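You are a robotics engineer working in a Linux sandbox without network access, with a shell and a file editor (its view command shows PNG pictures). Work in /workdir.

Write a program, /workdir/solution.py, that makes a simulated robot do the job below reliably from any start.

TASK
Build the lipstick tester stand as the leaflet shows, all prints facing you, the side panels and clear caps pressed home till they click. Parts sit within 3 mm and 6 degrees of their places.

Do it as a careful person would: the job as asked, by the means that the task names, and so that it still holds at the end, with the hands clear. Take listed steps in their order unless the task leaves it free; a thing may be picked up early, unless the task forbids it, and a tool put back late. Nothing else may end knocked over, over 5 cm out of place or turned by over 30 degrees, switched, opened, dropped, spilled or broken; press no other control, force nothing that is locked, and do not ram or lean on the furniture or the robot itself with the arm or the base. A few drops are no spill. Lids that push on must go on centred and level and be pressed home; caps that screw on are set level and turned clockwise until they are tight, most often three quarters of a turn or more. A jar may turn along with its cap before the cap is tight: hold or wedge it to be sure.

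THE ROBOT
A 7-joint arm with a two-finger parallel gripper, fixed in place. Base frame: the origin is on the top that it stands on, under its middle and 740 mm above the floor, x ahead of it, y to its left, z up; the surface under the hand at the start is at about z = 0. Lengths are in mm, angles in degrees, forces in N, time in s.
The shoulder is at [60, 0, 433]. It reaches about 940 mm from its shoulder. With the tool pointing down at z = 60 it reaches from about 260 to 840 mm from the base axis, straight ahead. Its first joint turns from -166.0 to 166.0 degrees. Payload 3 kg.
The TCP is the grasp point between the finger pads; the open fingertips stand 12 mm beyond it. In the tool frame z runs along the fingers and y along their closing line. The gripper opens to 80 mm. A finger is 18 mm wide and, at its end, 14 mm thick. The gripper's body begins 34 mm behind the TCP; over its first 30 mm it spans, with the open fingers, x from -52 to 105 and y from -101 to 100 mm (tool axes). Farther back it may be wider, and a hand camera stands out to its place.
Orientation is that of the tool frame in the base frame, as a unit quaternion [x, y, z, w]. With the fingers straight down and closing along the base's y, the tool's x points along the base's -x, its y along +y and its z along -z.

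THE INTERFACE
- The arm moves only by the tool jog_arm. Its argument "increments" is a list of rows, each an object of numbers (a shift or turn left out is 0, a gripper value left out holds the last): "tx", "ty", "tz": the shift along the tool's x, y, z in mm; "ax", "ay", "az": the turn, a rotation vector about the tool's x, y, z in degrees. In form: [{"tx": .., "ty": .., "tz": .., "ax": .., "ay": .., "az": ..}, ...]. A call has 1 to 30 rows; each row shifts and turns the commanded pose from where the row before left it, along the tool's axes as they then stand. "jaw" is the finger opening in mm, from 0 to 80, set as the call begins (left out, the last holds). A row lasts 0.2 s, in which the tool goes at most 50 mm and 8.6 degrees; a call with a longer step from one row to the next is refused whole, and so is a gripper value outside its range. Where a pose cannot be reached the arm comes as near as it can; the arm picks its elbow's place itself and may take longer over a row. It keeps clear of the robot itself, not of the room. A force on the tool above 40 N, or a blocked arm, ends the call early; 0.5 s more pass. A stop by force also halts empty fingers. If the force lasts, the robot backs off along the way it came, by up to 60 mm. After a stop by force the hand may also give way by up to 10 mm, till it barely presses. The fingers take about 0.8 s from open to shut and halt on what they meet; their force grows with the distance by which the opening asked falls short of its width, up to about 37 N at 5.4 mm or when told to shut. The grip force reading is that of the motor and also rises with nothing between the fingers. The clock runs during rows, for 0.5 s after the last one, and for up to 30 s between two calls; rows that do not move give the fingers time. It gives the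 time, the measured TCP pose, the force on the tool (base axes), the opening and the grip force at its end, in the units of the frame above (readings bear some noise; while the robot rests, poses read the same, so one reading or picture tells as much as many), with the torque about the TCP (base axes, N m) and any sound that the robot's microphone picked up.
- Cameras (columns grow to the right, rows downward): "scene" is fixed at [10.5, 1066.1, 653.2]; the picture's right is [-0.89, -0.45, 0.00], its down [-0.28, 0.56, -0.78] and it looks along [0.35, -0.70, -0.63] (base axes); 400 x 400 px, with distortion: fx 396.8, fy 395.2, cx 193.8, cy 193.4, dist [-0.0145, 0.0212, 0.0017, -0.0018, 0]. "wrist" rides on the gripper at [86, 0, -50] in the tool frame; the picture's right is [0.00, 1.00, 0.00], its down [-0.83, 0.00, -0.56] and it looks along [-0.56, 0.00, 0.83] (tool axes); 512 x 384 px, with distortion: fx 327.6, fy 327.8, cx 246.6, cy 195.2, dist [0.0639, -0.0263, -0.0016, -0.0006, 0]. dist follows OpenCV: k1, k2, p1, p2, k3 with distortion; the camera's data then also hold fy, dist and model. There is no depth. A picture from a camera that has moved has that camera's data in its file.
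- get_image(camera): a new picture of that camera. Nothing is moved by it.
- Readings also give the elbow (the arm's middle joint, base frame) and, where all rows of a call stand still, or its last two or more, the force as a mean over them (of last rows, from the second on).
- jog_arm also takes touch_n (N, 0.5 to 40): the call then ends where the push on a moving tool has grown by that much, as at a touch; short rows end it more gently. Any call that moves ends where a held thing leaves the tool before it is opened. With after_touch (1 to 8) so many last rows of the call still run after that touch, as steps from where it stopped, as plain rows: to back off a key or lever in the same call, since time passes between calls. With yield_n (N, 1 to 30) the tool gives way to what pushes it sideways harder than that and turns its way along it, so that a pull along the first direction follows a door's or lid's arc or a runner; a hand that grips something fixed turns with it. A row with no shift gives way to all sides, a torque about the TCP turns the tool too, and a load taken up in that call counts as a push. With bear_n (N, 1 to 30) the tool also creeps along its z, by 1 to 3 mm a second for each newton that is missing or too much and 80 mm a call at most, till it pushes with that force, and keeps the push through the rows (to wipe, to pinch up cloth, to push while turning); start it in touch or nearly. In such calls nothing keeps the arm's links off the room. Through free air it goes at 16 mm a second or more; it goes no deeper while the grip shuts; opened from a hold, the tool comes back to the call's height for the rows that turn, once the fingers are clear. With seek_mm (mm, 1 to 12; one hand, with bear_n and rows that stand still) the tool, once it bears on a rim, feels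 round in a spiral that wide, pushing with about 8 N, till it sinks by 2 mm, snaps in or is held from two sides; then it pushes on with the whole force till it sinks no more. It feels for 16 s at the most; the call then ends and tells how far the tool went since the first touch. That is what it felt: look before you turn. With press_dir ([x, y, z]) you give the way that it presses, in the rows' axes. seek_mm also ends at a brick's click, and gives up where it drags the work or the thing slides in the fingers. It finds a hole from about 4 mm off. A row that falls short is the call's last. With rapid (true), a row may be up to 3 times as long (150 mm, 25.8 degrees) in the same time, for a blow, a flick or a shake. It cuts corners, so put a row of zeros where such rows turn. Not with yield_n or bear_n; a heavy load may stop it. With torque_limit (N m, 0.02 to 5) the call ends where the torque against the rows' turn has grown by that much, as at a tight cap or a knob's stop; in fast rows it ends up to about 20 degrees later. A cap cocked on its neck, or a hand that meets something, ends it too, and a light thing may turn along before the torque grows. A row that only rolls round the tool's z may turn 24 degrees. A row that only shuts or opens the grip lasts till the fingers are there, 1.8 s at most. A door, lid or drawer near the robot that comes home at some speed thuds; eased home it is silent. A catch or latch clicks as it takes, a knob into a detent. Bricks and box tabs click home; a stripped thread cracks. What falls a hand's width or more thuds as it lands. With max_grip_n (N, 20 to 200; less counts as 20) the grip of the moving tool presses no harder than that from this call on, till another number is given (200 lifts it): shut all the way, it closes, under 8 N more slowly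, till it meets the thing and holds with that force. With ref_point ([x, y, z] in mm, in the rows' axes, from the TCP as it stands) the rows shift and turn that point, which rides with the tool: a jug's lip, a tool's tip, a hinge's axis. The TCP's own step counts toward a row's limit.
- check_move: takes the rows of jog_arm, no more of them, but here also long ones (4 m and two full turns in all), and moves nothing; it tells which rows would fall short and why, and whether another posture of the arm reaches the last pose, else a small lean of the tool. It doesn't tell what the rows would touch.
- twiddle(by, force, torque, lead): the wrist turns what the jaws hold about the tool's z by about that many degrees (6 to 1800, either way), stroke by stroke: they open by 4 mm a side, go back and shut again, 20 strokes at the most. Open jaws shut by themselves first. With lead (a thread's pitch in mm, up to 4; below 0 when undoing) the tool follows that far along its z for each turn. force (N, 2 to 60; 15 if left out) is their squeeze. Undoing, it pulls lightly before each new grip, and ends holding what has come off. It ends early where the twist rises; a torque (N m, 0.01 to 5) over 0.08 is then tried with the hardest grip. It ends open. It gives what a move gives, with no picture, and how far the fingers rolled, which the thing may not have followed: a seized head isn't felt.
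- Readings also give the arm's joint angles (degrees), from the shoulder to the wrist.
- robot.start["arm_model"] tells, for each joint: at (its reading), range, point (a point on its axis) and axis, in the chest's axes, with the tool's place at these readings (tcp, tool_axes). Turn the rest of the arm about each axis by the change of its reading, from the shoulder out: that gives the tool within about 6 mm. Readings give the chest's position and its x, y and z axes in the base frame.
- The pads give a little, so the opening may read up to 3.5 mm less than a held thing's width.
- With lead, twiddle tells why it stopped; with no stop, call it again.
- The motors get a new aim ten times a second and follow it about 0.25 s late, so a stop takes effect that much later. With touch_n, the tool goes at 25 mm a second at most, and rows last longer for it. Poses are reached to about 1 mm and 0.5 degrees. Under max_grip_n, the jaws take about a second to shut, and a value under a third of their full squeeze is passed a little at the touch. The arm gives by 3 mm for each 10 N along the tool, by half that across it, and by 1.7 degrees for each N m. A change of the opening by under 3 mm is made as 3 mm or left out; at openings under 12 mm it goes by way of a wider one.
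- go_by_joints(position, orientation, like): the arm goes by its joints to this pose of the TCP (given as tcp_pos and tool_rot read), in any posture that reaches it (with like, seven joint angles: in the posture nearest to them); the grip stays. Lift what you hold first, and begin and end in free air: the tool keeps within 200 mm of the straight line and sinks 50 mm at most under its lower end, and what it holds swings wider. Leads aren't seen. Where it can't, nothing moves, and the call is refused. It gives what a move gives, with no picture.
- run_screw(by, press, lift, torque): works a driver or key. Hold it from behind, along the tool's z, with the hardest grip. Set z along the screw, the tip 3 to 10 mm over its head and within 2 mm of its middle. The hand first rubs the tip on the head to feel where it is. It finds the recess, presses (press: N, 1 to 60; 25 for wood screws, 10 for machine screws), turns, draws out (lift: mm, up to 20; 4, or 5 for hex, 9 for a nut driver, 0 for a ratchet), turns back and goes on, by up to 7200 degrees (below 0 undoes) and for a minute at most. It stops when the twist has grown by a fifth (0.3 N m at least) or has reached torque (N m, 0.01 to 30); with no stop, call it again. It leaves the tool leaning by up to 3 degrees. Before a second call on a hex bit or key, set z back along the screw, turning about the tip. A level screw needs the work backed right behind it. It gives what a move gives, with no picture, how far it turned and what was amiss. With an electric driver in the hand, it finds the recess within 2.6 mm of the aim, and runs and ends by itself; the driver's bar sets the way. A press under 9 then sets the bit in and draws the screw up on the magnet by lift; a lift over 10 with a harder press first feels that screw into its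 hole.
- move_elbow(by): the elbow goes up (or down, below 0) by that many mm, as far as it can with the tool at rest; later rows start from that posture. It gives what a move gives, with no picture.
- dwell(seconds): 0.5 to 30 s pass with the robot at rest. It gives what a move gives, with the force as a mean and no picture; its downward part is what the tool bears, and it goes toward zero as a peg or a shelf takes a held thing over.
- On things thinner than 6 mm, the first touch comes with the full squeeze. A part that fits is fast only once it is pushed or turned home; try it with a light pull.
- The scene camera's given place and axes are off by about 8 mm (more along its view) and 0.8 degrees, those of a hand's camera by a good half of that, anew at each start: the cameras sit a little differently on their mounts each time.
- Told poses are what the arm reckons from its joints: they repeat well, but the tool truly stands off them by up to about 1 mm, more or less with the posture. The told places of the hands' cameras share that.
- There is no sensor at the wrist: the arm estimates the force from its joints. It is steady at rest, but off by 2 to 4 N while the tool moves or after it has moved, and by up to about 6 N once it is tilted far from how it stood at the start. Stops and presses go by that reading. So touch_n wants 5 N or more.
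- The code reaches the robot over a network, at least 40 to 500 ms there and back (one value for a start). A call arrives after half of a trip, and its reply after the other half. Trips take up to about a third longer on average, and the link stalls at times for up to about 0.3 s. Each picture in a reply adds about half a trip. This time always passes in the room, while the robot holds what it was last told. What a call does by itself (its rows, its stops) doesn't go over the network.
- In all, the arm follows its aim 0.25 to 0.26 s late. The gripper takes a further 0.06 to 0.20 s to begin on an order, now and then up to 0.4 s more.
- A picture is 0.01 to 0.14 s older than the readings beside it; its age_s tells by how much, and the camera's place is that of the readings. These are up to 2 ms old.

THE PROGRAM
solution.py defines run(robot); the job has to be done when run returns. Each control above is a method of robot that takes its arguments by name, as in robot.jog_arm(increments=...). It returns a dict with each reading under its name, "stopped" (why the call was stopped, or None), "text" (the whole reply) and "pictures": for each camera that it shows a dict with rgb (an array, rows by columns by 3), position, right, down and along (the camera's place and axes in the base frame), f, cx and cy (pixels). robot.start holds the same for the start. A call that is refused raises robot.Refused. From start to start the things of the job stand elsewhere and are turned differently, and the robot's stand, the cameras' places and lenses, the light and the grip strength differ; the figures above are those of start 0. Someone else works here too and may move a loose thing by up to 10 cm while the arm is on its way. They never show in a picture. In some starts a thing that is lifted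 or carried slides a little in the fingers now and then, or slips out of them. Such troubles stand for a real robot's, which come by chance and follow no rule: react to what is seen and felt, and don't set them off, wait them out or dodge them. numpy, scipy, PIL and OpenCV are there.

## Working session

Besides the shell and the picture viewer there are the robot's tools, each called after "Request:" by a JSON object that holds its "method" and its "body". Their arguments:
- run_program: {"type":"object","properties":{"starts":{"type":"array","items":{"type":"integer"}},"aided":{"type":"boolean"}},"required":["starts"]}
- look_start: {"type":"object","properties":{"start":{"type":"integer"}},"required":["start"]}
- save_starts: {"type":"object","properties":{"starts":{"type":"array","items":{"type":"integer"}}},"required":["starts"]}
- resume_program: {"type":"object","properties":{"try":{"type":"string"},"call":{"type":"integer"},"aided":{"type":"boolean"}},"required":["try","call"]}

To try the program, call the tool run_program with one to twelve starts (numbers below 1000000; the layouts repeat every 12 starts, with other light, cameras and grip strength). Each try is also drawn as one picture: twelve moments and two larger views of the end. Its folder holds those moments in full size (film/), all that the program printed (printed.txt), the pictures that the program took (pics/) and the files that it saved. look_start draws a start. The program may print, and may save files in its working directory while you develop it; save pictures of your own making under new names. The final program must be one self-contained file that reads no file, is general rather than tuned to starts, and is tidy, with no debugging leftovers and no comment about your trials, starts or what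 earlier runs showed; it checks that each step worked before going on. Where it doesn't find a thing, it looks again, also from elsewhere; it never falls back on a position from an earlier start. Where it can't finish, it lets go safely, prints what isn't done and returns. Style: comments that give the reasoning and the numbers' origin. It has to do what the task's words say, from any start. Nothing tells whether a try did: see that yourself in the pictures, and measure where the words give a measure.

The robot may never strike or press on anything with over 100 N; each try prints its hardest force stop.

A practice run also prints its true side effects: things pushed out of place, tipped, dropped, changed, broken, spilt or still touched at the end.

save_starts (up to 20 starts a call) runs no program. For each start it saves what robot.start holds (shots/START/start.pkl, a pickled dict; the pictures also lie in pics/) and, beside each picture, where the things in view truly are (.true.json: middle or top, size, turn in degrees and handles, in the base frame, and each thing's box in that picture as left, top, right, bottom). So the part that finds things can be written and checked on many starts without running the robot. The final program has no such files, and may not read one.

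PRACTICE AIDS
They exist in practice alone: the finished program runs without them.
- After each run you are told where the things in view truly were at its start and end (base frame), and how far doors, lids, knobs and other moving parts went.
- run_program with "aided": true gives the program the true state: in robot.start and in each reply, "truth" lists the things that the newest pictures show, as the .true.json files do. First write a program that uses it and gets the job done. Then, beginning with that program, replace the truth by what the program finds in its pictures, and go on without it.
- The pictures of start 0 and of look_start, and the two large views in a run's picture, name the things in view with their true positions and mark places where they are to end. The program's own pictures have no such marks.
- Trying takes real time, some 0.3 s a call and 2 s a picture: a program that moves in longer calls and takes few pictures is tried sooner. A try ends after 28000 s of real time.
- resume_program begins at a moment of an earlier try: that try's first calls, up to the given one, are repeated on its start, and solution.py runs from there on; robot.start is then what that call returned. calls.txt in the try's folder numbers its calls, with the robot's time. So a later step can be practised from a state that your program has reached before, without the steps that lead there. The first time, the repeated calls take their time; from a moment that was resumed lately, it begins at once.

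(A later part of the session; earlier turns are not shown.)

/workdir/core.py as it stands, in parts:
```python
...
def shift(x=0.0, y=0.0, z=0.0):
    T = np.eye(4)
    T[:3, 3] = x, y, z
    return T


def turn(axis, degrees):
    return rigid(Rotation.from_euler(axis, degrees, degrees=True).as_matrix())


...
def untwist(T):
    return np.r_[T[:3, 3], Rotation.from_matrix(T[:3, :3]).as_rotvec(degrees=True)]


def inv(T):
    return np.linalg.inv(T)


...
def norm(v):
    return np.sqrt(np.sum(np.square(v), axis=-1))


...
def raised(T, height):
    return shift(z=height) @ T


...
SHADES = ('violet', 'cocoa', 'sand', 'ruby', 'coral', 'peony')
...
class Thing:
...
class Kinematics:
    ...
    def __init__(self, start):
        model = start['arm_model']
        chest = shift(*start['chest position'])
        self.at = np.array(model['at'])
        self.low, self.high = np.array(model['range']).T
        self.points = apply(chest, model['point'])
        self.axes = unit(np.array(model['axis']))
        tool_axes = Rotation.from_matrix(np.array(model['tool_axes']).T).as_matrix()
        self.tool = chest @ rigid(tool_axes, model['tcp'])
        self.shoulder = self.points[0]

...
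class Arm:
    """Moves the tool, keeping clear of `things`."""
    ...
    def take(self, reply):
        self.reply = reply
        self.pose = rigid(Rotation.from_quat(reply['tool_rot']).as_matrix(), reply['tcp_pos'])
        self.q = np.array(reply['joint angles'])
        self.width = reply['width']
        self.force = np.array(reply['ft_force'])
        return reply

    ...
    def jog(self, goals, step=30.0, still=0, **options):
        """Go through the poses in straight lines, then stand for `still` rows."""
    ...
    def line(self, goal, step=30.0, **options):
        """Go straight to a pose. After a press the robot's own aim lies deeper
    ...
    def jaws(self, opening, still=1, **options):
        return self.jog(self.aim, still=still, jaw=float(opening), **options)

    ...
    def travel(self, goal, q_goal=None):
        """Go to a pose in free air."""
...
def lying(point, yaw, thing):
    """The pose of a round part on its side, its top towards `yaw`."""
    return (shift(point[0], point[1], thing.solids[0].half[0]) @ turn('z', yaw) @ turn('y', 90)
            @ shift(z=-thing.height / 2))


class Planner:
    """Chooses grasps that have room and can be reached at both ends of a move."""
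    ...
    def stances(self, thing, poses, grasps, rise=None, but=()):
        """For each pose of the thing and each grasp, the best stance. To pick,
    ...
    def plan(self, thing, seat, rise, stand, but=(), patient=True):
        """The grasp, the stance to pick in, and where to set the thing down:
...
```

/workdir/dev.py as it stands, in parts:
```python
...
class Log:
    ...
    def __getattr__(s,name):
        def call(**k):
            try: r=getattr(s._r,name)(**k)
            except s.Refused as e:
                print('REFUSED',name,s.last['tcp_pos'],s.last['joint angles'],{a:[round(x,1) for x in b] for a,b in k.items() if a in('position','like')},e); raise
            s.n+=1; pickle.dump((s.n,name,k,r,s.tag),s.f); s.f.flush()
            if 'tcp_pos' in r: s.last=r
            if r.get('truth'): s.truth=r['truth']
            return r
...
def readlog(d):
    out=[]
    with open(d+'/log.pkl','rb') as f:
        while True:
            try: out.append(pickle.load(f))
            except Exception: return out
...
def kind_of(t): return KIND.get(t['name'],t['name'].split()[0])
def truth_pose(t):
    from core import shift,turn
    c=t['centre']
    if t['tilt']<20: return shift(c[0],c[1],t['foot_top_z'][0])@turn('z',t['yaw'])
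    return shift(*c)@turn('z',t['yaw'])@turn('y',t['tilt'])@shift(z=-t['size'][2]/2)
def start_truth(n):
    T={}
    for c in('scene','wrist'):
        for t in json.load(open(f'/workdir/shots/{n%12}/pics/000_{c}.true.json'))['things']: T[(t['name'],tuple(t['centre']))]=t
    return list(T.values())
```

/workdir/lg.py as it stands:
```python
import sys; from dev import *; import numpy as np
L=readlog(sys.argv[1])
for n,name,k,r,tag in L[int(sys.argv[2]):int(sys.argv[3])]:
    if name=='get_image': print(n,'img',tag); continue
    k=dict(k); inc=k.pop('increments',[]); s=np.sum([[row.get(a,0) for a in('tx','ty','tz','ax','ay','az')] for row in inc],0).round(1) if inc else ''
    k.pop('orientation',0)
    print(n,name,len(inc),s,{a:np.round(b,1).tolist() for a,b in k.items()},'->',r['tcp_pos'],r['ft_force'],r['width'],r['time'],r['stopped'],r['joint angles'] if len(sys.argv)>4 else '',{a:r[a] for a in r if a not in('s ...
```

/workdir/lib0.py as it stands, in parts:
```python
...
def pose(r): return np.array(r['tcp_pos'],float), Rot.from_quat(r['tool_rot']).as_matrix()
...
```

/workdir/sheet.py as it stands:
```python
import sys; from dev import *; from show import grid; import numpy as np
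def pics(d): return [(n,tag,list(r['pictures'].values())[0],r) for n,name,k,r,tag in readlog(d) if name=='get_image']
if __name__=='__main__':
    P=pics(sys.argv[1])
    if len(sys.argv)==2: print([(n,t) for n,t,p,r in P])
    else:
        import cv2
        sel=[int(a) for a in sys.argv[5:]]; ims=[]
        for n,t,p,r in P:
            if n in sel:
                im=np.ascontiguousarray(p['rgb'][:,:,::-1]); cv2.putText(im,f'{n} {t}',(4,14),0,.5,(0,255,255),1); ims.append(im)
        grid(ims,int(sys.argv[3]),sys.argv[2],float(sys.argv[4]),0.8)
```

Request:
{"method": "run_program", "body": {"starts": [0], "aided": true}}

```text
start 0: the program ran to its end; ended at 208 s after 137 calls; force stops 0; side effects: none; picture: runs/013_start0/film.png
truly, at the start (base frame, mm): lipstick stand plinth middle [381.0, 347.0, 10.0], turned -90.0 degrees; white tier bar middle [198.0, 327.0, 9.0], turned -88.0 degrees; ruby tester lipstick middle [164.0, 555.0, 38.0], turned 131.0 degrees; coral tester lipstick middle [135.0, 652.0, 38.0], turned 151.0 degrees; peony tester lipstick middle [482.0, 523.0, 38.0], turned -24.0 degrees; grey tier bar middle [255.0, 350.0, 9.0], turned -90.0 degrees; violet tester lipstick middle [76.0, 707.0, 38.0], turned 88.0 degrees; cocoa tester lipstick middle [434.0, 535.0, 38.0], turned 35.0 degrees; sand tester lipstick middle [280.0, 711.0, 38.0], turned -133.0 degrees; header card middle [383.0, 53.0, 104.0], turned -91.0 degrees; applicator pot middle [141.0, 489.0, 27.0], turned 25.0 degrees; stepped side panel middle [277.0, 96.0, 58.0], turned -91.0 degrees; stepped side panel middle [275.0, 16.0, 58.0], turned -91.0 degrees; clear lipstick cap middle [130.0, 401.0, 11.0], turned 172.0 degrees; clear lipstick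 cap middle [482.0, 402.0, 11.0], turned -71.0 degrees; clear lipstick cap middle [534.0, 572.0, 11.0], turned -161.0 degrees
truly, at the end (base frame, mm): lipstick stand plinth middle [380.0, 345.0, 10.0], turned -90.0 degrees; white tier bar middle [340.0, 374.0, 43.0], turned -90.0 degrees; ruby tester lipstick middle [164.0, 555.0, 38.0], turned 131.0 degrees; coral tester lipstick middle [135.0, 652.0, 38.0], turned 151.0 degrees; peony tester lipstick middle [482.0, 523.0, 38.0], turned -24.0 degrees; grey tier bar middle [395.0, 373.0, 79.0], turned -90.0 degrees; violet tester lipstick middle [395.0, 428.0, 112.0], turned 45.0 degrees; cocoa tester lipstick middle [395.0, 372.0, 112.0], turned -46.0 degrees; sand tester lipstick middle [395.0, 318.0, 112.0], turned -150.0 degrees; header card middle [383.0, 53.0, 104.0], turned -91.0 degrees; applicator pot middle [141.0, 489.0, 27.0], turned 25.0 degrees; stepped side panel middle [367.0, 468.0, 50.0], turned -90.0 degrees; stepped side panel middle [368.0, 278.0, 50.0], turned -90.0 degrees; clear lipstick cap middle [130.0, 401.0, 11.0], turned 172.0 degrees; clear lipstick cap middle [482.0, 402.0, 11.0], turned -71.0 degrees; clear lipstick cap middle [534.0, 572.0, 11.0], turned -161.0 degrees
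eek [ 2.4 -1.9  1.1 -0.  -0.3  0.1] F [1.0, 1.0, 1.4] w 33.6 37.1 ['mean force: [-0.71, 0.62, 7.06]', 'the tool went since the first touch: [-2.1, -1.4, 1.3]']
79 open [ 2.  -2.2  1.  -0.  -0.3  0.5] F [-0.4, 1.2, 2.0] w 46.5 0.0 ['mean force: [0.03, 1.03, 1.93]']
    [([395.0, 373.0, 79.0], -90.0, 0)]
87 grip violet [ 0.1  0.1  0.   0.2  0.1 -0.1] F [-1.0, 0.3, 2.8] w 15.0 36.8 ['mean force: [-0.88, 0.2, 2.87]']
    [([76.0, 707.0, 63.0], 88.0, 0)]
    [([398.0, 429.0, 149.0], 45.0, 0)]
94 near [ 0.5  1.6 16.6  0.2  0.1 -0. ] F [-0.6, 2.2, 2.4] w 15.0 36.9 []
95 touch [ 0.5  0.7 10.1  0.2  0.1 -0. ] F [-1.8, 0.5, 1.9] w 15.0 37.3 ["stopped in row 5: the force on the tool changed by as much as was asked; the commanded pose now lies on the row's line, as far along as the tool got"]
96 open [ 0.2  1.1 10.3  0.2  0.1 -0. ] F [-1.3, 0.8, 1.9] w 27.9 0.0 ['mean force: [-1.64, 0.42, 1.98]']
    [([396.0, 429.0, 112.0], 45.0, 0)]
105 grip cocoa [ 0.   0.6 -0.2  0.1 -0.3 -0.3] F [0.8, 0.6, 2.3] w 15.0 36.7 ['mean force: [0.79, 0.41, 2.2]']
    [([434.0, 534.0, 63.0], 35.0, 0)]
    [([397.0, 374.0, 149.0], -44.0, 0)]
112 near [ 0.9 -0.1 15.9  0.3 -0.  -0. ] F [-1.2, -0.2, 2.1] w 15.0 36.7 []
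113 touch [ 1.2 -0.2 11.2  0.1 -0.1 -0. ] F [-1.6, 0.4, 2.4] w 15.0 37.5 ["stopped in row 5: the force on the tool changed by as much as was asked; the commanded pose now lies on the row's line, as far along as the tool got"]
114 seek [ 2.8 -4.1 -0.1  1.4  0.8  0.6] F [0.7, 2.7, 0.1] w 15.0 36.7 ['mean force: [-2.65, -0.39, 8.58]', 'the tool went since the first touch: [-4.2, -2.0, 0.3]', 'stopped in row 3: it sank and bears again, or is held from two sides; the commanded pose is now the measured one']
115 open [ 2.8 -4.1 -0.1  1.4  0.8  0.6] F [0.0, 2.4, -0.3] w 27.9 0.1 ['mean force: [0.07, 2.4, -0.22]']
    [([395.0, 372.0, 112.0], -46.0, 0)]
124 grip sand [ 0.1  0.6 -0.5 -0.1  0.3 -0.4] F [-0.3, -2.4, 3.1] w 15.0 37.7 ['mean force: [-0.44, -2.41, 3.07]']
    [([280.0, 711.0, 63.0], -133.0, 0)]
    [([399.0, 323.0, 149.0], -150.0, 0)]
130 near [-0.6  1.  16.   0.3 -0.  -0.4] F [0.5, -1.1, 1.6] w 15.0 36.9 []
131 touch [-0.8  1.4 11.7  0.3 -0.  -0.4] F [-0.5, 0.3, 2.1] w 15.0 36.7 ["stopped in row 5: the force on the tool changed by as much as was asked; the commanded pose now lies on the row's line, as far along as the tool got"]
132 open [-0.8  1.4 11.6  0.3 -0.  -0.4] F [-0.6, 0.3, 1.8] w 28.2 0.0 ['mean force: [-0.5, 0.33, 1.88]']
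    [([395.0, 318.0, 112.0], -150.0, 0)]
```

```bash
cd /workdir && head -n 48 runs/013_start0/printed.txt | sed 's/stopped in row \([0-9]*\): the force.*got"/touch/' | cut -c1-260; python sheet.py runs/013_start0
```

```text
7 grip panel [-0.2  0.5  0.3 -0.  -0.1  0.4] F [-1.3, 0.6, 1.8] w 5.4 37.3 ['mean force: [-1.39, 0.65, 1.76]']
    [([277.0, 96.0, 83.0], -91.0, 0), ([275.0, 16.0, 58.0], -91.0, 0)]
REFUSED go_by_joints [271.6, 142.2, 122.1] [47.1, 23.6, -19.2, 148.6, -151.8, -12.0, -174.1] {'position': [378.0, 470.3, 120.4], 'like': [55.1, 34.6, 0.0, 123.4, -27.2, 18.2, 80.6]} it found no way there; nothing moved
    [([369.0, 469.0, 85.0], -90.0, 1), ([275.0, 16.0, 58.0], -91.0, 0)]
15 near [-0.1  0.4 15.3  0.2 -0.2  0.1] F [-0.5, 0.2, 1.0] w 5.4 36.4 []
16 touch [-0.2 -0.4 10.4  0.1 -0.2 -0. ] F [-0.8, 1.8, -1.3] w 5.4 36.5 ["touch]
17 bear [-0.3 -0.6  0.5 -0.1 -0.   0. ] F [-4.1, -4.9, 24.5] w 5.4 37.4 ['mean force: [-3.3, -2.97, 18.95]', 'heard: snap']
18 open [-0.1 -0.9  0.4 -0.1 -0.   0. ] F [0.2, 1.3, 1.5] w 18.3 0.0 ['mean force: [0.22, 1.5, 1.85]']
    [([369.0, 470.0, 50.0], -90.0, 0), ([275.0, 16.0, 58.0], -91.0, 0)]
30 grip panel [ 0.9  0.2  0.3 -0.1 -0.1 -0.1] F [-0.9, -0.2, 2.9] w 5.4 37.0 ['mean force: [-1.2, -0.46, 2.83]']
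    [([369.0, 470.0, 50.0], -90.0, 0), ([275.0, 15.0, 83.0], -91.0, 0)]
REFUSED go_by_joints [241.1, 156.3, 120.0] [37.7, 25.2, 15.3, 149.2, 145.3, -15.7, -77.6] {'position': [278.2, 254.9, 199.2], 'like': [49.3, -2.7, 0.4, 164.9, 19.9, 22.1, 29.8]} it found no way there; nothing moved
REFUSED go_by_joints [241.1, 156.3, 120.0] [37.7, 25.2, 15.3, 149.2, 145.3, -15.7, -77.6] {'position': [335.5, 233.1, 161.2], 'like': [43.5, 11.3, 7.9, 157.0, 82.6, 3.2, -23.9]} it found no way there; nothing moved
    [([369.0, 470.0, 50.0], -90.0, 0), ([370.0, 279.0, 84.0], -90.0, 0)]
41 near [ 1.2  0.7 14.8  0.2 -0.   0. ] F [-1.1, 1.3, 2.7] w 5.4 37.2 []
42 touch [ 0.6  0.2 11.2  0.1 -0.  -0.1] F [-1.3, 1.2, 2.0] w 5.4 37.1 ["touch]
43 seek [-0.2 -0.9  0.6 -0.2  0.2 -0.1] F [-2.0, 2.6, 1.4] w 5.4 37.6 ['mean force: [-3.39, 2.28, 7.33]', 'the tool went since the first touch: [-1.1, 0.9, -10.6]', 'heard: snap', 'stopped in row 3: it sank and bears again, or is held from two sides; the comma
44 bear [-0.3 -0.8  0.5 -0.1  0.2  0. ] F [-5.0, -4.1, 24.7] w 5.4 36.5 ['mean force: [-7.3, -2.56, 22.99]']
45 open [-0.2 -0.9  0.4 -0.1  0.1 -0.1] F [-0.5, 1.9, 0.8] w 18.6 0.1 ['mean force: [-0.7, 1.95, 0.92]']
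    [([368.0, 470.0, 50.0], -90.0, 0), ([369.0, 280.0, 50.0], -90.0, 0)]
55 grip white [ 0.3 -0.5 -0.6 -0.3 -0.2  0.3] F [-1.4, 0.3, 4.2] w 33.6 37.0 ['mean force: [-2.39, 0.04, 4.7]']
    [([198.0, 327.0, 34.0], -88.0, 0)]
    [([341.0, 375.0, 88.0], -90.0, 0)]
60 near [ 0.2 -0.6 23.8 -0.2  0.   0.1] F [-0.5, -1.1, 1.2] w 33.6 36.3 []
61 touch [-0.2 -0.1 17.9 -0.2  0.   0.2] F [1.1, 1.2, -0.1] w 33.6 37.1 ["touch]
62 open [-0.3 -0.1 17.9 -0.2  0.   0.2] F [1.5, 1.7, 0.9] w 45.6 0.0 ['mean force: [1.47, 1.64, 0.6]']
    [([341.0, 375.0, 43.0], -90.0, 0)]
69 grip grey [ 0.6 -0.1 -0.5 -0.2  0.  -0.2] F [-1.3, 1.3, 3.0] w 33.6 36.8 ['mean force: [-1.21, -0.03, 3.38]']
    [([255.0, 351.0, 34.0], -90.0, 0)]
    [([398.0, 374.0, 124.0], -90.0, 0)]
76 near [ 1.5  1.  24.5 -0.3 -0.2  0.1] F [-0.2, 0.4, 0.9] w 33.6 37.3 []
77 touch [ 1.6  0.6 19.9 -0.3 -0.2  0.1] F [0.3, 0.1, 0.2] w 33.6 36.9 ["touch]
78 seek [ 2.4 -1.9  1.1 -0.  -0.3  0.1] F [1.0, 1.0, 1.4] w 33.6 37.1 ['mean force: [-0.71, 0.62, 7.06]', 'the tool went since the first touch: [-2.1, -1.4, 1.3]']
79 open [ 2.  -2.2  1.  -0.  -0.3  0.5] F [-0.4, 1.2, 2.0] w 46.5 0.0 ['mean force: [0.03, 1.03, 1.93]']
    [([395.0, 373.0, 79.0], -90.0, 0)]
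87 grip violet [ 0.1  0.1  0.   0.2  0.1 -0.1] F [-1.0, 0.3, 2.8] w 15.0 36.8 ['mean force: [-0.88, 0.2, 2.87]']
    [([76.0, 707.0, 63.0], 88.0, 0)]
    [([398.0, 429.0, 149.0], 45.0, 0)]
94 near [ 0.5  1.6 16.6  0.2  0.1 -0. ] F [-0.6, 2.2, 2.4] w 15.0 36.9 []
95 touch [ 0.5  0.7 10.1  0.2  0.1 -0. ] F [-1.8, 0.5, 1.9] w 15.0 37.3 ["touch]
96 open [ 0.2  1.1 10.3  0.2  0.1 -0. ] F [-1.3, 0.8, 1.9] w 27.9 0.0 ['mean force: [-1.64, 0.42, 1.98]']
    [([396.0, 429.0, 112.0], 45.0, 0)]
105 grip cocoa [ 0.   0.6 -0.2  0.1 -0.3 -0.3] F [0.8, 0.6, 2.3] w 15.0 36.7 ['mean force: [0.79, 0.41, 2.2]']
    [([434.0, 534.0, 63.0], 35.0, 0)]
    [([397.0, 374.0, 149.0], -44.0, 0)]
112 near [ 0.9 -0.1 15.9  0.3 -0.  -0. ] F [-1.2, -0.2, 2.1] w 15.0 36.7 []
113 touch [ 1.2 -0.2 11.2  0.1 -0.1 -0. ] F [-1.6, 0.4, 2.4] w 15.0 37.5 ["touch]
114 seek [ 2.8 -4.1 -0.1  1.4  0.8  0.6] F [0.7, 2.7, 0.1] w 15.0 36.7 ['mean force: [-2.65, -0.39, 8.58]', 'the tool went since the first touch: [-4.2, -2.0, 0.3]', 'stopped in row 3: it sank and bears again, or is held from two sides; the commanded pose is n
[(5, 'pre panel'), (9, 'lift'), (14, 'hover panel'), (21, 'after'), (28, 'pre panel'), (32, 'lift'), (40, 'hover panel'), (48, 'after'), (53, 'pre white'), (57, 'lift'), (59, 'hover white'), (64, 'after'), (67, 'pre grey'), (71, 'lift'), (75, 'hover grey'), (81, 'after'), (85, 'pre violet'), (89, 'lift'), (93, 'hover violet'), (98, 'after'), (103, 'pre cocoa'), (107, 'lift'), (111, 'hover cocoa'), (117, 'after'), (122, 'pre sand'), (126, 'lift'), (129, 'hover sand'), (134, 'after')]
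```

```bash
cd /workdir && python sheet.py runs/013_start0 v/a.png 3 1 5 9 14 53 57 75 85 89 129
```

```text
(no output)
```

View /workdir/v/a.png

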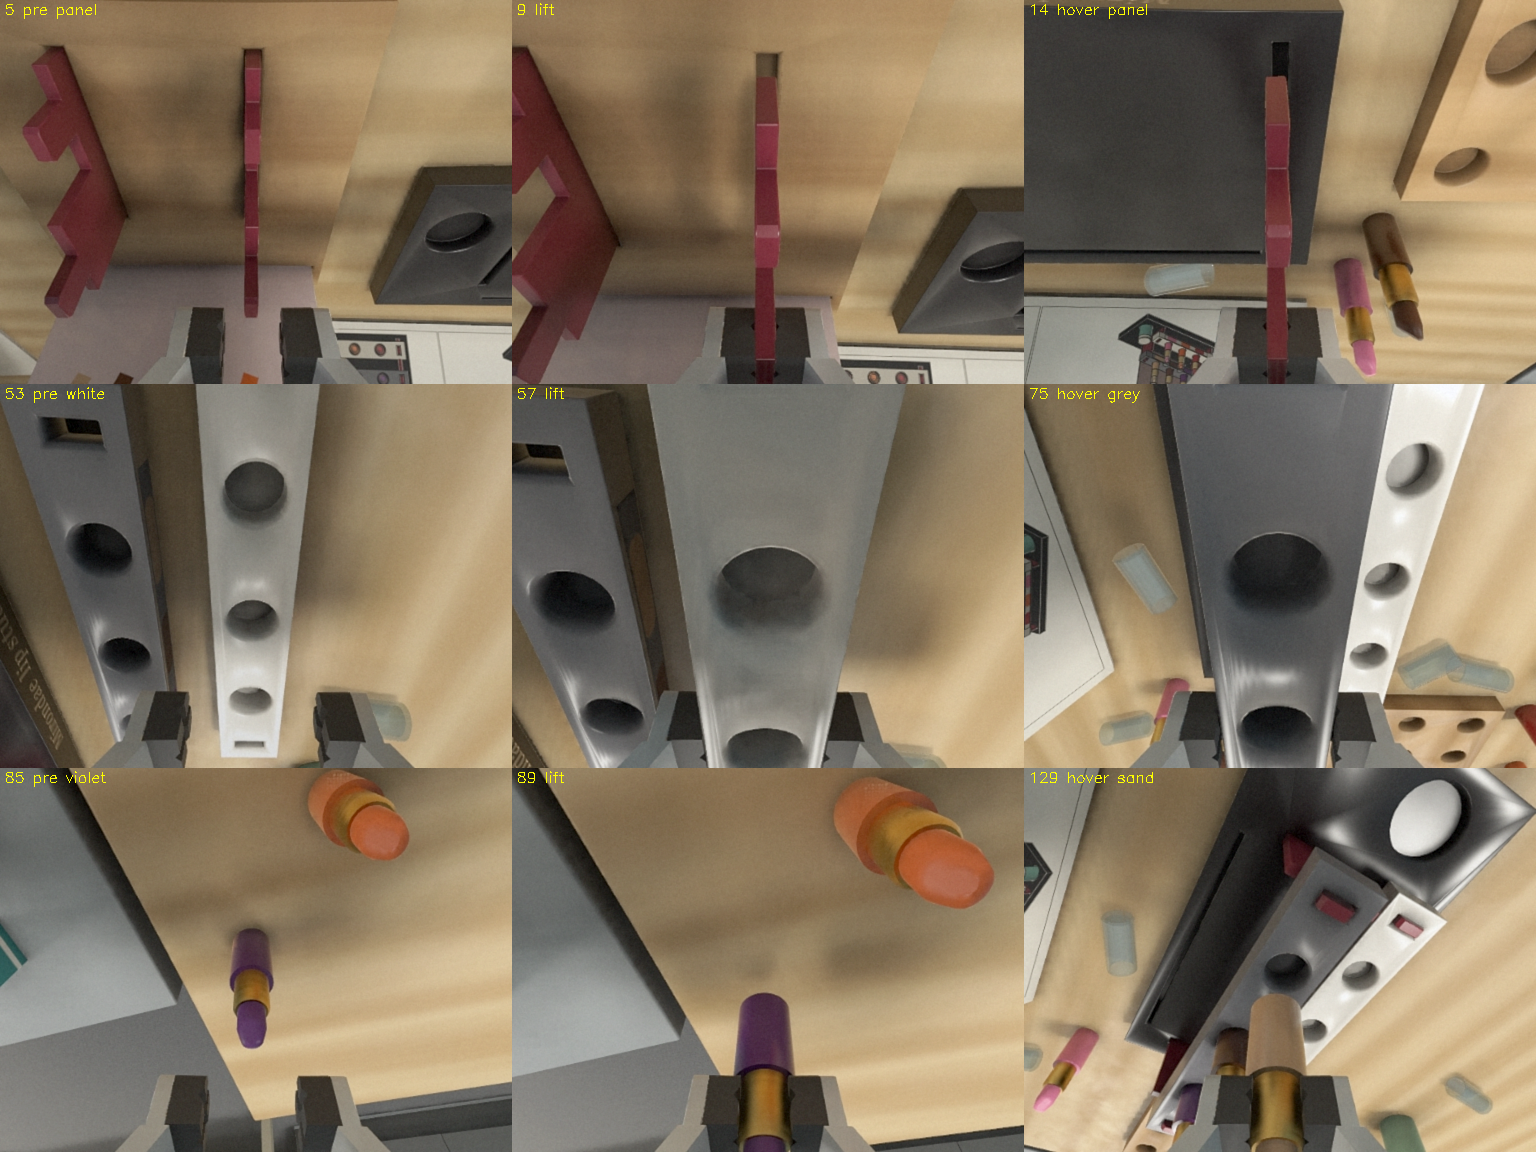

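```bash
cd /workdir && python - <<'E'
from sheet import *
S=set()
for n,t,p,r in pics('runs/013_start0'):
    for x in r['truth']:
        if kind_of(x)=='cap': S.add((tuple(x['centre']),x['yaw'],x['tilt']))
print(S)
E
cat > ex.py <<'E'
from core import *
from dev import *
np.set_printoptions(suppress=True,linewidth=200,precision=1)
P0=shift(380.72,346.77,0)@turn('z',-89.9); P=shift(379.6,345.0,0)@turn('z',-90)
def seats(P):
    S=[('panel',P@shift(-123.5,-11.5,8),35),('panel',P@shift(66.5,-11.5,8),35),('white',P@shift(-28.5,-39.5,34),45),('grey',P@shift(-28.5,16.5,70),45)]
    H=[P@shift(x-28.5,y,z) for y,z in((16.5,74.5),(-39.5,38.5)) for x in(-54,0,54)]
    return S+[(k,h,35) for k,h in zip(SHADES,H)]+[('cap',raised(h,36),55) for h in H]+[('pot',P@shift(111.5,-26.5,12),30),('card',P@shift(-28.5,60,8),30)]
S=seats(P)
def setup(robot,done,caps=()):
    global arm,rob,pl
    rob=Log(robot); arm=Arm(rob); pl=Planner(arm)
    arm.things+=[Thing(kind_of(t),truth_pose(t)) for t in start_truth(0) if kind_of(t)!='cap']
    c=Thing('cap',P); arm.things+=[Thing('cap',lying(p,y,c)) for p,y in caps]
    arm.things+=[Thing('leaflet',P0@shift(60,140)@turn('x',-25),2),Thing('easel',P0@shift(60,140),10),Thing('tray',shift(299,607.5)),Thing('rack',shift(276,56)@turn('z',-91))]
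    for k,seat,rise in S[:done]:
        t=get(k); t.pose=seat; t.fixed=True
    return rob,arm,pl
def get(k): return [t for t in arm.things if t.kind==k and not t.fixed][0]
def say(tag,ref=None):
    r=arm.reply; extra=[l[:60] for l in r['text'].split('\n') if l.split(':')[0] not in('time','tcp_pos','tool_rot','ft_force','torque','width','finger_force','joint angles','elbow','chest position','chest axes',"joints allow a turn about the tool's z of",'mean force')]
    d=''
    if ref is not None: d=np.r_[P[:3,:3].T@(arm.pose-ref)[:3,3],P[:3,:3].T@untwist(arm.pose@inv(ref))[3:]]
    print(rob.n,tag,d,'F',r['ft_force'],'w',r['width'],r['finger_force'],extra)
def snap(tag,show=None):
    rob.tag=tag; r=rob.get_image(camera='wrist'); rob.tag=''
    if show: print('   ',rob.n,[(t['centre'],t['yaw'],t['tilt']) for t in r['truth'] if kind_of(t)==show])
def pick(t,g,st,grip=200):
    arm.jaws(st.opening); arm.travel(st.start,st.q); snap('pre '+t.kind); arm.line(st.pose); arm.jaws(0,max_grip_n=grip); say('grip '+t.kind,st.pose)
    arm.held,arm.hold=t,inv(g.pose); arm.line(raised(st.pose,25)); snap('lift',t.kind)
def put(t,goal,g,rise,off,near,press,seek=0,touch=True,rows=8):
    st=pl.stances(t,[goal],[g],rise,but=[o for o in arm.things if o.kind in SHADES and norm(o.pose[:2,3]-goal[:2,3])<3])[0][0]; T=st.pose; O=shift(*(P[:3,:3]@[*off,0]))
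    arm.travel(O@st.start,st.q); snap('hover '+t.kind,t.kind); To=O@T; arm.line(raised(To,near)); say('near',T)
    if touch: arm.jog(raised(To,-3),step=2,touch_n=5); say('touch',T)
    if seek: arm.jog(arm.aim,still=2,bear_n=10,seek_mm=seek,press_dir=list(-T[2,:3])); say('seek',T)
    for f in press: arm.jog(arm.aim,still=rows,bear_n=f,press_dir=list(-T[2,:3])); say(f'bear{f}',T)
    arm.jaws(st.opening); say('open',T); t.pose=goal; arm.held=None; arm.line(arm.pose@shift(z=-45)); snap('after',t.kind)
E
```

```text
{((482.0, 402.0, 11.0), -71.0, 90), ((534.0, 572.0, 11.0), -161.0, 90), ((130.0, 401.0, 11.0), 172.0, 90)}
```

```bash
cd /workdir && cat > solution.py <<'E'
import sys,time,traceback
sys.path.insert(0,'/workdir')
from ex import *
def run(robot):
    rob,arm,pl=setup(robot,7,[((130,401),172),((482,402),-71),((534,572),-161)])
    for i,off,near,press,seek in((7,(0,0),16,[6],0),(8,(1.5,0),16,[6],0),(9,(0,2.5),16,[6,12],0)):
        k,seat,rise=S[i]; t=get(k)
        g,st,to=pl.plan(t,seat,rise,P,patient=False); assert to is seat
        pick(t,g,st); put(t,seat,g,rise,off,near,press,seek,touch=False); t.fixed=True
    k,seat,rise=S[11]; t=get(k); but=[o for o in arm.things if o.kind=='cocoa']
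    g,st,to=pl.plan(t,seat,rise,P,but,patient=False); assert to is seat
    print(untwist(g.pose))
    pick(t,g,st,20); put(t,seat,g,rise,(0,0),38,[6,12,20],0); t.fixed=True
E
```

```text
(no output)
```

Request:
{"method": "resume_program", "body": {"try": "013_start0", "call": 134, "aided": true}}

```text
start 0: the program crashed; ended at 284 s after 57 calls; force stops 1, the hardest at 40 N; side effects: none; picture: runs/014_start0/film.png
truly, at the start (base frame, mm): lipstick stand plinth middle [381.0, 347.0, 10.0], turned -90.0 degrees; white tier bar middle [198.0, 327.0, 9.0], turned -88.0 degrees; ruby tester lipstick middle [164.0, 555.0, 38.0], turned 131.0 degrees; coral tester lipstick middle [135.0, 652.0, 38.0], turned 151.0 degrees; peony tester lipstick middle [482.0, 523.0, 38.0], turned -24.0 degrees; grey tier bar middle [255.0, 350.0, 9.0], turned -90.0 degrees; violet tester lipstick middle [76.0, 707.0, 38.0], turned 88.0 degrees; cocoa tester lipstick middle [434.0, 535.0, 38.0], turned 35.0 degrees; sand tester lipstick middle [280.0, 711.0, 38.0], turned -133.0 degrees; header card middle [383.0, 53.0, 104.0], turned -91.0 degrees; applicator pot middle [141.0, 489.0, 27.0], turned 25.0 degrees; stepped side panel middle [277.0, 96.0, 58.0], turned -91.0 degrees; stepped side panel middle [275.0, 16.0, 58.0], turned -91.0 degrees; clear lipstick cap middle [130.0, 401.0, 11.0], turned 172.0 degrees; clear lipstick cap middle [482.0, 402.0, 11.0], turned -71.0 degrees; clear lipstick cap middle [534.0, 572.0, 11.0], turned -161.0 degrees
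truly, at the end (base frame, mm): lipstick stand plinth middle [380.0, 346.0, 10.0], turned -90.0 degrees; white tier bar middle [340.0, 374.0, 43.0], turned -90.0 degrees; ruby tester lipstick middle [340.0, 430.0, 76.0], turned 148.0 degrees; coral tester lipstick middle [340.0, 375.0, 76.0], turned -84.0 degrees; peony tester lipstick middle [341.0, 319.0, 76.0], turned 180.0 degrees; grey tier bar middle [395.0, 374.0, 79.0], turned -90.0 degrees; violet tester lipstick middle [395.0, 429.0, 112.0], turned 45.0 degrees; cocoa tester lipstick middle [395.0, 375.0, 112.0], turned -45.0 degrees; sand tester lipstick middle [395.0, 319.0, 112.0], turned -150.0 degrees; header card middle [383.0, 53.0, 104.0], turned -91.0 degrees; applicator pot middle [141.0, 489.0, 27.0], turned 25.0 degrees; stepped side panel middle [367.0, 470.0, 50.0], turned -90.0 degrees; stepped side panel middle [368.0, 280.0, 50.0], turned -90.0 degrees; clear lipstick cap middle [130.0, 401.0, 11.0], turned 172.0 degrees; clear lipstick cap middle [482.0, 402.0, 11.0], turned -71.0 degrees; clear lipstick cap middle [534.0, 572.0, 11.0], turned -161.0 degrees
7 grip ruby [ 0.1 -0.3 -0.4 -0.1 -0.3 -0.1] F [-0.5, 1.5, 1.8] w 15.0 37.3 ['stops so far: 1, the hardest at 40 N']
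    9 [([164.0, 555.0, 63.0], 131.0, 0)]
    13 [([339.0, 427.0, 111.0], 150.0, 0)]
14 near [-0.3 -0.1 15.8 -0.2 -0.1  0.1] F [-0.2, 0.8, 2.7] w 15.0 37.3 ['stops so far: 1, the hardest at 40 N']
15 bear6 [-0.9 -0.2 11.2 -0.2  0.3 -0.1] F [-1.2, 2.8, 5.1] w 15.0 36.5 ['stops so far: 1, the hardest at 40 N']
16 open [-0.8 -0.2 11.2 -0.2  0.3 -0.1] F [-1.3, -0.3, 1.3] w 27.9 0.1 ['stops so far: 1, the hardest at 40 N']
    19 [([339.0, 430.0, 76.0], 148.0, 0)]
26 grip coral [-0.4  0.2  0.6  0.1  0.2 -0.1] F [-0.3, 2.2, 0.5] w 15.0 37.3 ['stops so far: 1, the hardest at 40 N']
    28 [([136.0, 652.0, 63.0], 151.0, 0)]
    31 [([338.0, 371.0, 110.0], -89.0, 0)]
32 near [ 1.5 -1.  15.7 -0.3 -0.   0.2] F [0.1, -0.4, 2.2] w 15.0 37.7 ['stops so far: 1, the hardest at 40 N']
33 bear6 [ 1.4 -1.1 13.4 -0.2  0.2  0.3] F [-1.1, 0.1, 5.6] w 15.0 36.6 ['stops so far: 1, the hardest at 40 N']
34 open [ 1.5 -1.1 11.9 -0.4 -0.2  0.1] F [0.8, 2.3, 3.1] w 27.9 0.1 ['stops so far: 1, the hardest at 40 N']
    36 [([340.0, 375.0, 76.0], -84.0, 0)]
43 grip peony [ 0.2 -0.9  0.5 -0.1  0.3  0. ] F [-0.7, -0.1, 2.1] w 15.0 36.7 ['stops so far: 1, the hardest at 40 N']
    45 [([482.0, 523.0, 63.0], -24.0, 1)]
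    50 [([342.0, 319.0, 111.0], 180.0, 0)]
51 near [-1.   2.8 16.5 -0.  -0.1  0.1] F [0.9, 0.0, 1.5] w 15.0 37.3 ['stops so far: 1, the hardest at 40 N']
52 bear6 [-0.5  1.9 11.6 -0.2  0.  -0. ] F [-1.9, -0.1, 5.2] w 15.0 37.3 ['stops so far: 1, the hardest at 40 N']
53 bear12 [-0.9  2.  -0.7 -0.3 -0.   0.1] F [-5.5, -1.2, 10.2] w 15.0 36.8 ['stops so far: 1, the hardest at 40 N']
54 open [-0.8  1.8 -0.6 -0.4  0.   0.1] F [0.3, -0.9, -0.1] w 27.9 0.2 ['stops so far: 1, the hardest at 40 N']
    57 [([341.0, 319.0, 76.0], 180.0, 0)]
Traceback (most recent call last):
  File "solution.py", line 11, in run
    g,st,to=pl.plan(t,seat,rise,P,but,patient=False); assert to is seat
                                                             ^^^^^^^^^^
AssertionError
```

```bash
cd /workdir && python lg.py runs/014_start0 1 8 q | cut -c1-400; python - <<'E'
from dev import *
L=readlog('runs/014_start0')
print(L[0][3].keys())
for l in L[1:4]: print(l[3]['text'][-500:])
E
python lg.py runs/013_start0 131 136 q | cut -c1-250; sed -n 130,140p runs/013_start0/calls.txt
```

```text
1 jog_arm 2 [ 0. -0.  0.  0.  0.  0.] {'jaw': 28.0} -> [397.1, 320.8, 170.4] [1.0, -0.2, -0.2] 28.2 205.7 None [41.3, 16.9, 2.0, 143.5, -2.0, 19.6, -75.2] {'stops so far': '1, the hardest at 40 N'}
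2 jog_arm 1 [ -0.1  -0.1 -19.9   0.   -0.   -0.1] {} -> [397.6, 320.8, 190.7] [-1.0, 0.8, 0.2] 28.2 207.0 None [40.9, 13.6, 2.4, 143.9, -1.7, 22.4, -75.4] {'stops so far': '1, the hardest at 40 N'}
3 go_by_joints 0  {'position': [164.0, 555.0, 104.7], 'like': [79.4, 36.9, 0.0, 121.0, -0.0, 22.1, -66.6]} -> [163.8, 555.0, 104.4] [0.1, -0.1, 1.2] 28.2 209.6 None [77.3, 36.9, 1.8, 121.1, -2.9, 21.8, -64.5] {'stops so far': '1, the hardest at 40 N'}
4 jog_arm 1 [ 0.2 -0.1 -0.3 -0.2  0.1 -0.1] {} -> [163.8, 554.9, 105.4] [0.0, 1.0, 1.9] 28.2 211.1 None [77.3, 36.7, 1.8, 121.2, -3.0, 21.9, -64.4] {'stops so far': '1, the hardest at 40 N'}
5 img pre ruby
6 jog_arm 2 [-0. -0. 55.  0.  0.  0.] {} -> [163.9, 555.1, 49.3] [-0.3, 1.4, 1.9] 28.2 212.3 None [77.1, 45.2, 1.8, 117.0, -3.9, 18.3, -63.8] {'stops so far': '1, the hardest at 40 N'}
7 jog_arm 2 [-0. -0.  0.  0.  0.  0.] {'jaw': 0.0, 'max_grip_n': 200} -> [163.7, 554.9, 49.3] [-0.5, 1.5, 1.8] 15.0 213.7 None [77.1, 45.1, 1.8, 117.1, -3.9, 18.2, -63.8] {'stops so far': '1, the hardest at 40 N'}
dict_keys(['stopped', 'text', 'time', 'tcp_pos', 'tool_rot', 'ft_force', 'torque', 'width', 'finger_force', 'joint angles', 'elbow', 'chest position', 'chest axes', 'stops so far', 'taken', 'truth', 'pictures', 'arm_model'])
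time: 205.7
tcp_pos: [397.1, 320.8, 170.4]
tool_rot: [0.867, -0.498, 0.001, 0.0]
ft_force: [1.0, -0.2, -0.2]
mean force: [1.19, -0.22, -0.33]
torque: [0.07, 0.31, 0.08]
width: 28.2
finger_force: 0.1
joint angles: [41.3, 16.9, 2.0, 143.5, -2.0, 19.6, -75.2]
elbow: [186.0, 115.0, 710.9]
joints allow a turn about the tool's z of: [240.0, -180.0]
chest position: [0.2, -0.2, 433.1]
chest axes: [[1.0, 0.0, 0.0], [0.0, 1.0, 0.0], [0.0, 0.0, 1.0]]
stops so far: 1, the hardest at 40 N
time: 207.0
tcp_pos: [397.6, 320.8, 190.7]
tool_rot: [0.867, -0.499, 0.001, 0.0]
ft_force: [-1.0, 0.8, 0.2]
torque: [0.03, 0.15, 0.1]
width: 28.2
finger_force: 0.1
joint angles: [40.9, 13.6, 2.4, 143.9, -1.7, 22.4, -75.4]
elbow: [175.0, 104.1, 721.0]
joints allow a turn about the tool's z of: [240.0, -170.0]
chest position: [0.2, -0.2, 433.1]
chest axes: [[1.0, 0.0, 0.0], [0.0, 1.0, 0.0], [0.0, 0.0, 1.0]]
stops so far: 1, the hardest at 40 N
time: 209.6
tcp_pos: [163.8, 555.0, 104.4]
tool_rot: [0.956, -0.293, 0.0, -0.002]
ft_force: [0.1, -0.1, 1.2]
torque: [0.16, 0.12, 0.12]
width: 28.2
finger_force: 0.1
joint angles: [77.3, 36.9, 1.8, 121.1, -2.9, 21.8, -64.5]
elbow: [113.9, 249.8, 635.9]
chest position: [0.2, -0.2, 433.1]
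chest axes: [[1.0, 0.0, 0.0], [0.0, 1.0, 0.0], [0.0, 0.0, 1.0]]
stops so far: 1, the hardest at 40 N
131 jog_arm 10 [-0.  0. 19.  0.  0.  0.] {'touch_n': 5} -> [398.7, 322.1, 137.4] [-0.5, 0.3, 2.1] 15.0 205.7 stopped in row 5: the force on the tool changed by as much as was asked; the commanded pose now lies on the row's line, as far along as the t
132 jog_arm 2 [ 0.  0. -0.  0.  0.  0.] {'jaw': 28.0} -> [398.7, 322.1, 137.3] [-0.6, 0.3, 1.8] 28.2 206.9 None [42.5, 22.7, 0.8, 142.0, -2.0, 15.1, -74.7] {}
133 jog_arm 2 [  0.    1.6 -33.3  -0.2  -0.1  -0.4] {} -> [397.5, 320.5, 170.6] [-0.2, 1.3, -0.1] 28.2 207.9 None [40.7, 16.9, 2.5, 143.4, -0.9, 19.9, -76.4] {}
134 img after
130 204.1 s jog_arm
131 205.7 s jog_arm
132 206.9 s jog_arm
133 207.9 s jog_arm
134 208.0 s get_image
```

```bash
cd /workdir && tail -n 2 runs/014_start0/calls.txt; sed -i 's/P=shift(379.6,345.0,0)/P=shift(379.5,346.3,0)/' ex.py; cat > solution.py <<'E'
import sys,time,traceback
sys.path.insert(0,'/workdir')
from ex import *
def run(robot):
    rob,arm,pl=setup(robot,10,[((130,401),172),((482,402),-71),((534,572),-161)])
    k,seat,rise=S[11]; t=get(k); but=[o for o in arm.things if o.kind=='cocoa']
    for it in range(3):
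        g,st,to=pl.plan(t,seat,rise,P,but,patient=False)
        print(untwist(g.pose),untwist(to))
        pick(t,g,st,20)
        if to is seat: put(t,seat,g,rise,(0,0),38,[6,12,20],0); t.fixed=True; break
        put(t,to,g,30,(0,0),6,[])
E
```

```text
190 283.8 s jog_arm
191 283.9 s get_image
```

Request:
{"method": "resume_program", "body": {"try": "014_start0", "call": 191, "aided": true}}

```text
start 0: the program ran to its end; ended at 339 s after 38 calls; force stops 0; side effects: none; picture: runs/015_start0/film.png
truly, at the start (base frame, mm): lipstick stand plinth middle [381.0, 347.0, 10.0], turned -90.0 degrees; white tier bar middle [198.0, 327.0, 9.0], turned -88.0 degrees; ruby tester lipstick middle [164.0, 555.0, 38.0], turned 131.0 degrees; coral tester lipstick middle [135.0, 652.0, 38.0], turned 151.0 degrees; peony tester lipstick middle [482.0, 523.0, 38.0], turned -24.0 degrees; grey tier bar middle [255.0, 350.0, 9.0], turned -90.0 degrees; violet tester lipstick middle [76.0, 707.0, 38.0], turned 88.0 degrees; cocoa tester lipstick middle [434.0, 535.0, 38.0], turned 35.0 degrees; sand tester lipstick middle [280.0, 711.0, 38.0], turned -133.0 degrees; header card middle [383.0, 53.0, 104.0], turned -91.0 degrees; applicator pot middle [141.0, 489.0, 27.0], turned 25.0 degrees; stepped side panel middle [277.0, 96.0, 58.0], turned -91.0 degrees; stepped side panel middle [275.0, 16.0, 58.0], turned -91.0 degrees; clear lipstick cap middle [130.0, 401.0, 11.0], turned 172.0 degrees; clear lipstick cap middle [482.0, 402.0, 11.0], turned -71.0 degrees; clear lipstick cap middle [534.0, 572.0, 11.0], turned -161.0 degrees
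truly, at the end (base frame, mm): lipstick stand plinth middle [380.0, 346.0, 10.0], turned -90.0 degrees; white tier bar middle [340.0, 374.0, 43.0], turned -90.0 degrees; ruby tester lipstick middle [340.0, 429.0, 76.0], turned 150.0 degrees; coral tester lipstick middle [340.0, 374.0, 76.0], turned -88.0 degrees; peony tester lipstick middle [341.0, 319.0, 76.0], turned 180.0 degrees; grey tier bar middle [395.0, 375.0, 79.0], turned -90.0 degrees; violet tester lipstick middle [395.0, 429.0, 112.0], turned 45.0 degrees; cocoa tester lipstick middle [395.0, 375.0, 112.0], turned -45.0 degrees; sand tester lipstick middle [395.0, 320.0, 112.0], turned -150.0 degrees; header card middle [383.0, 53.0, 104.0], turned -91.0 degrees; applicator pot middle [141.0, 489.0, 27.0], turned 25.0 degrees; stepped side panel middle [367.0, 470.0, 50.0], turned -90.0 degrees; stepped side panel middle [368.0, 280.0, 50.0], turned -90.0 degrees; clear lipstick cap middle [395.0, 375.0, 134.0], turned 16.0 degrees; clear lipstick cap middle [482.0, 402.0, 11.0], turned -71.0 degrees; clear lipstick cap middle [534.0, 572.0, 11.0], turned -161.0 degrees
[-3.2  0.  22.  69.3 69.3 69.3] [ 79.5 344.3  10.5 -69.3  69.3  69.3]
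7 grip cap [-0.5  0.1 -0.8  0.  -0.   0.1] F [-0.7, 1.1, 2.4] w 43.8 18.7 ['stops so far: 1, the hardest at 40 N']
    9 [([131.0, 402.0, 36.0], 85.0, 90), ([482.0, 402.0, 11.0], -71.0, 90), ([534.0, 572.0, 11.0], -161.0, 90)]
    12 [([81.0, 366.0, 41.0], 6.0, 90), ([482.0, 402.0, 11.0], -71.0, 90), ([534.0, 572.0, 11.0], -161.0, 90)]
13 near [ 0.2 -0.5  5.1 -0.  -0.  -0.2] F [-1.0, 1.5, 2.6] w 43.8 18.6 ['stops so far: 1, the hardest at 40 N']
14 touch [ 0.3  0.2 -0.8 -0.  -0.  -0.2] F [-0.5, 3.1, 2.3] w 43.8 18.7 ['stops so far: 1, the hardest at 40 N', 'stopped in row 5: the force on the tool changed by as much a']
15 open [ 0.4  0.2 -0.9 -0.  -0.  -0.2] F [-0.4, 2.9, 2.2] w 55.8 0.1 ['stops so far: 1, the hardest at 40 N']
    17 [([83.0, 366.0, 11.0], 0.0, 90), ([482.0, 402.0, 11.0], -71.0, 90), ([534.0, 572.0, 11.0], -161.0, 90)]
[ -5.8   0.   28.    0.  135.    0. ] [396.  374.8 110.5   0.    0.  -90. ]
24 grip cap [-0.2 -0.4 -0.4  0.1 -0.  -0.1] F [1.4, 1.8, 0.3] w 20.1 18.3 ['stops so far: 1, the hardest at 40 N']
    26 [([79.0, 365.0, 35.0], 0.0, 90), ([482.0, 402.0, 11.0], -71.0, 90), ([534.0, 572.0, 11.0], -161.0, 90)]
    30 [([397.0, 375.0, 187.0], 15.0, 0), ([482.0, 402.0, 11.0], -71.0, 90), ([534.0, 572.0, 11.0], -161.0, 90)]
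31 near [-0.6  0.9 38.5  0.2  0.4  0.2] F [-4.0, -2.7, 0.3] w 20.1 18.5 ['stops so far: 1, the hardest at 40 N']
32 touch [-1.2  0.8 20.8  0.2  0.4  0.2] F [-4.8, -1.5, 3.5] w 20.1 18.8 ['stops so far: 1, the hardest at 40 N', 'stopped in row 11: the force on the tool changed by as much ']
33 bear6 [-1.3  0.9 20.7  0.1  0.4  0.2] F [-5.0, -1.4, 5.4] w 20.1 17.9 ['stops so far: 1, the hardest at 40 N']
34 bear12 [-1.3  0.9 20.5 -0.   0.4  0.2] F [-3.6, -2.3, 10.3] w 20.1 18.4 ['stops so far: 1, the hardest at 40 N']
35 bear20 [-0.7  1.3 12.5  0.2  0.4  0.2] F [-2.0, -3.6, 6.7] w 20.1 18.7 ['stops so far: 1, the hardest at 40 N']
36 open [-0.5  0.2 11.2  0.2  0.4  0.2] F [-2.0, -3.0, 2.0] w 33.0 0.3 ['stops so far: 1, the hardest at 40 N']
    38 [([395.0, 375.0, 134.0], 16.0, 0), ([482.0, 402.0, 11.0], -71.0, 90), ([534.0, 572.0, 11.0], -161.0, 90)]
```

```bash
cd /workdir && python sheet.py runs/015_start0; python sheet.py runs/015_start0 v/a.png 3 1 5 9 17 22 26 30 38; python sheet.py runs/015_start0 v/b.png 2 1.6 30 38
```

```text
[(5, 'pre cap'), (9, 'lift'), (12, 'hover cap'), (17, 'after'), (22, 'pre cap'), (26, 'lift'), (30, 'hover cap'), (38, 'after')]
```

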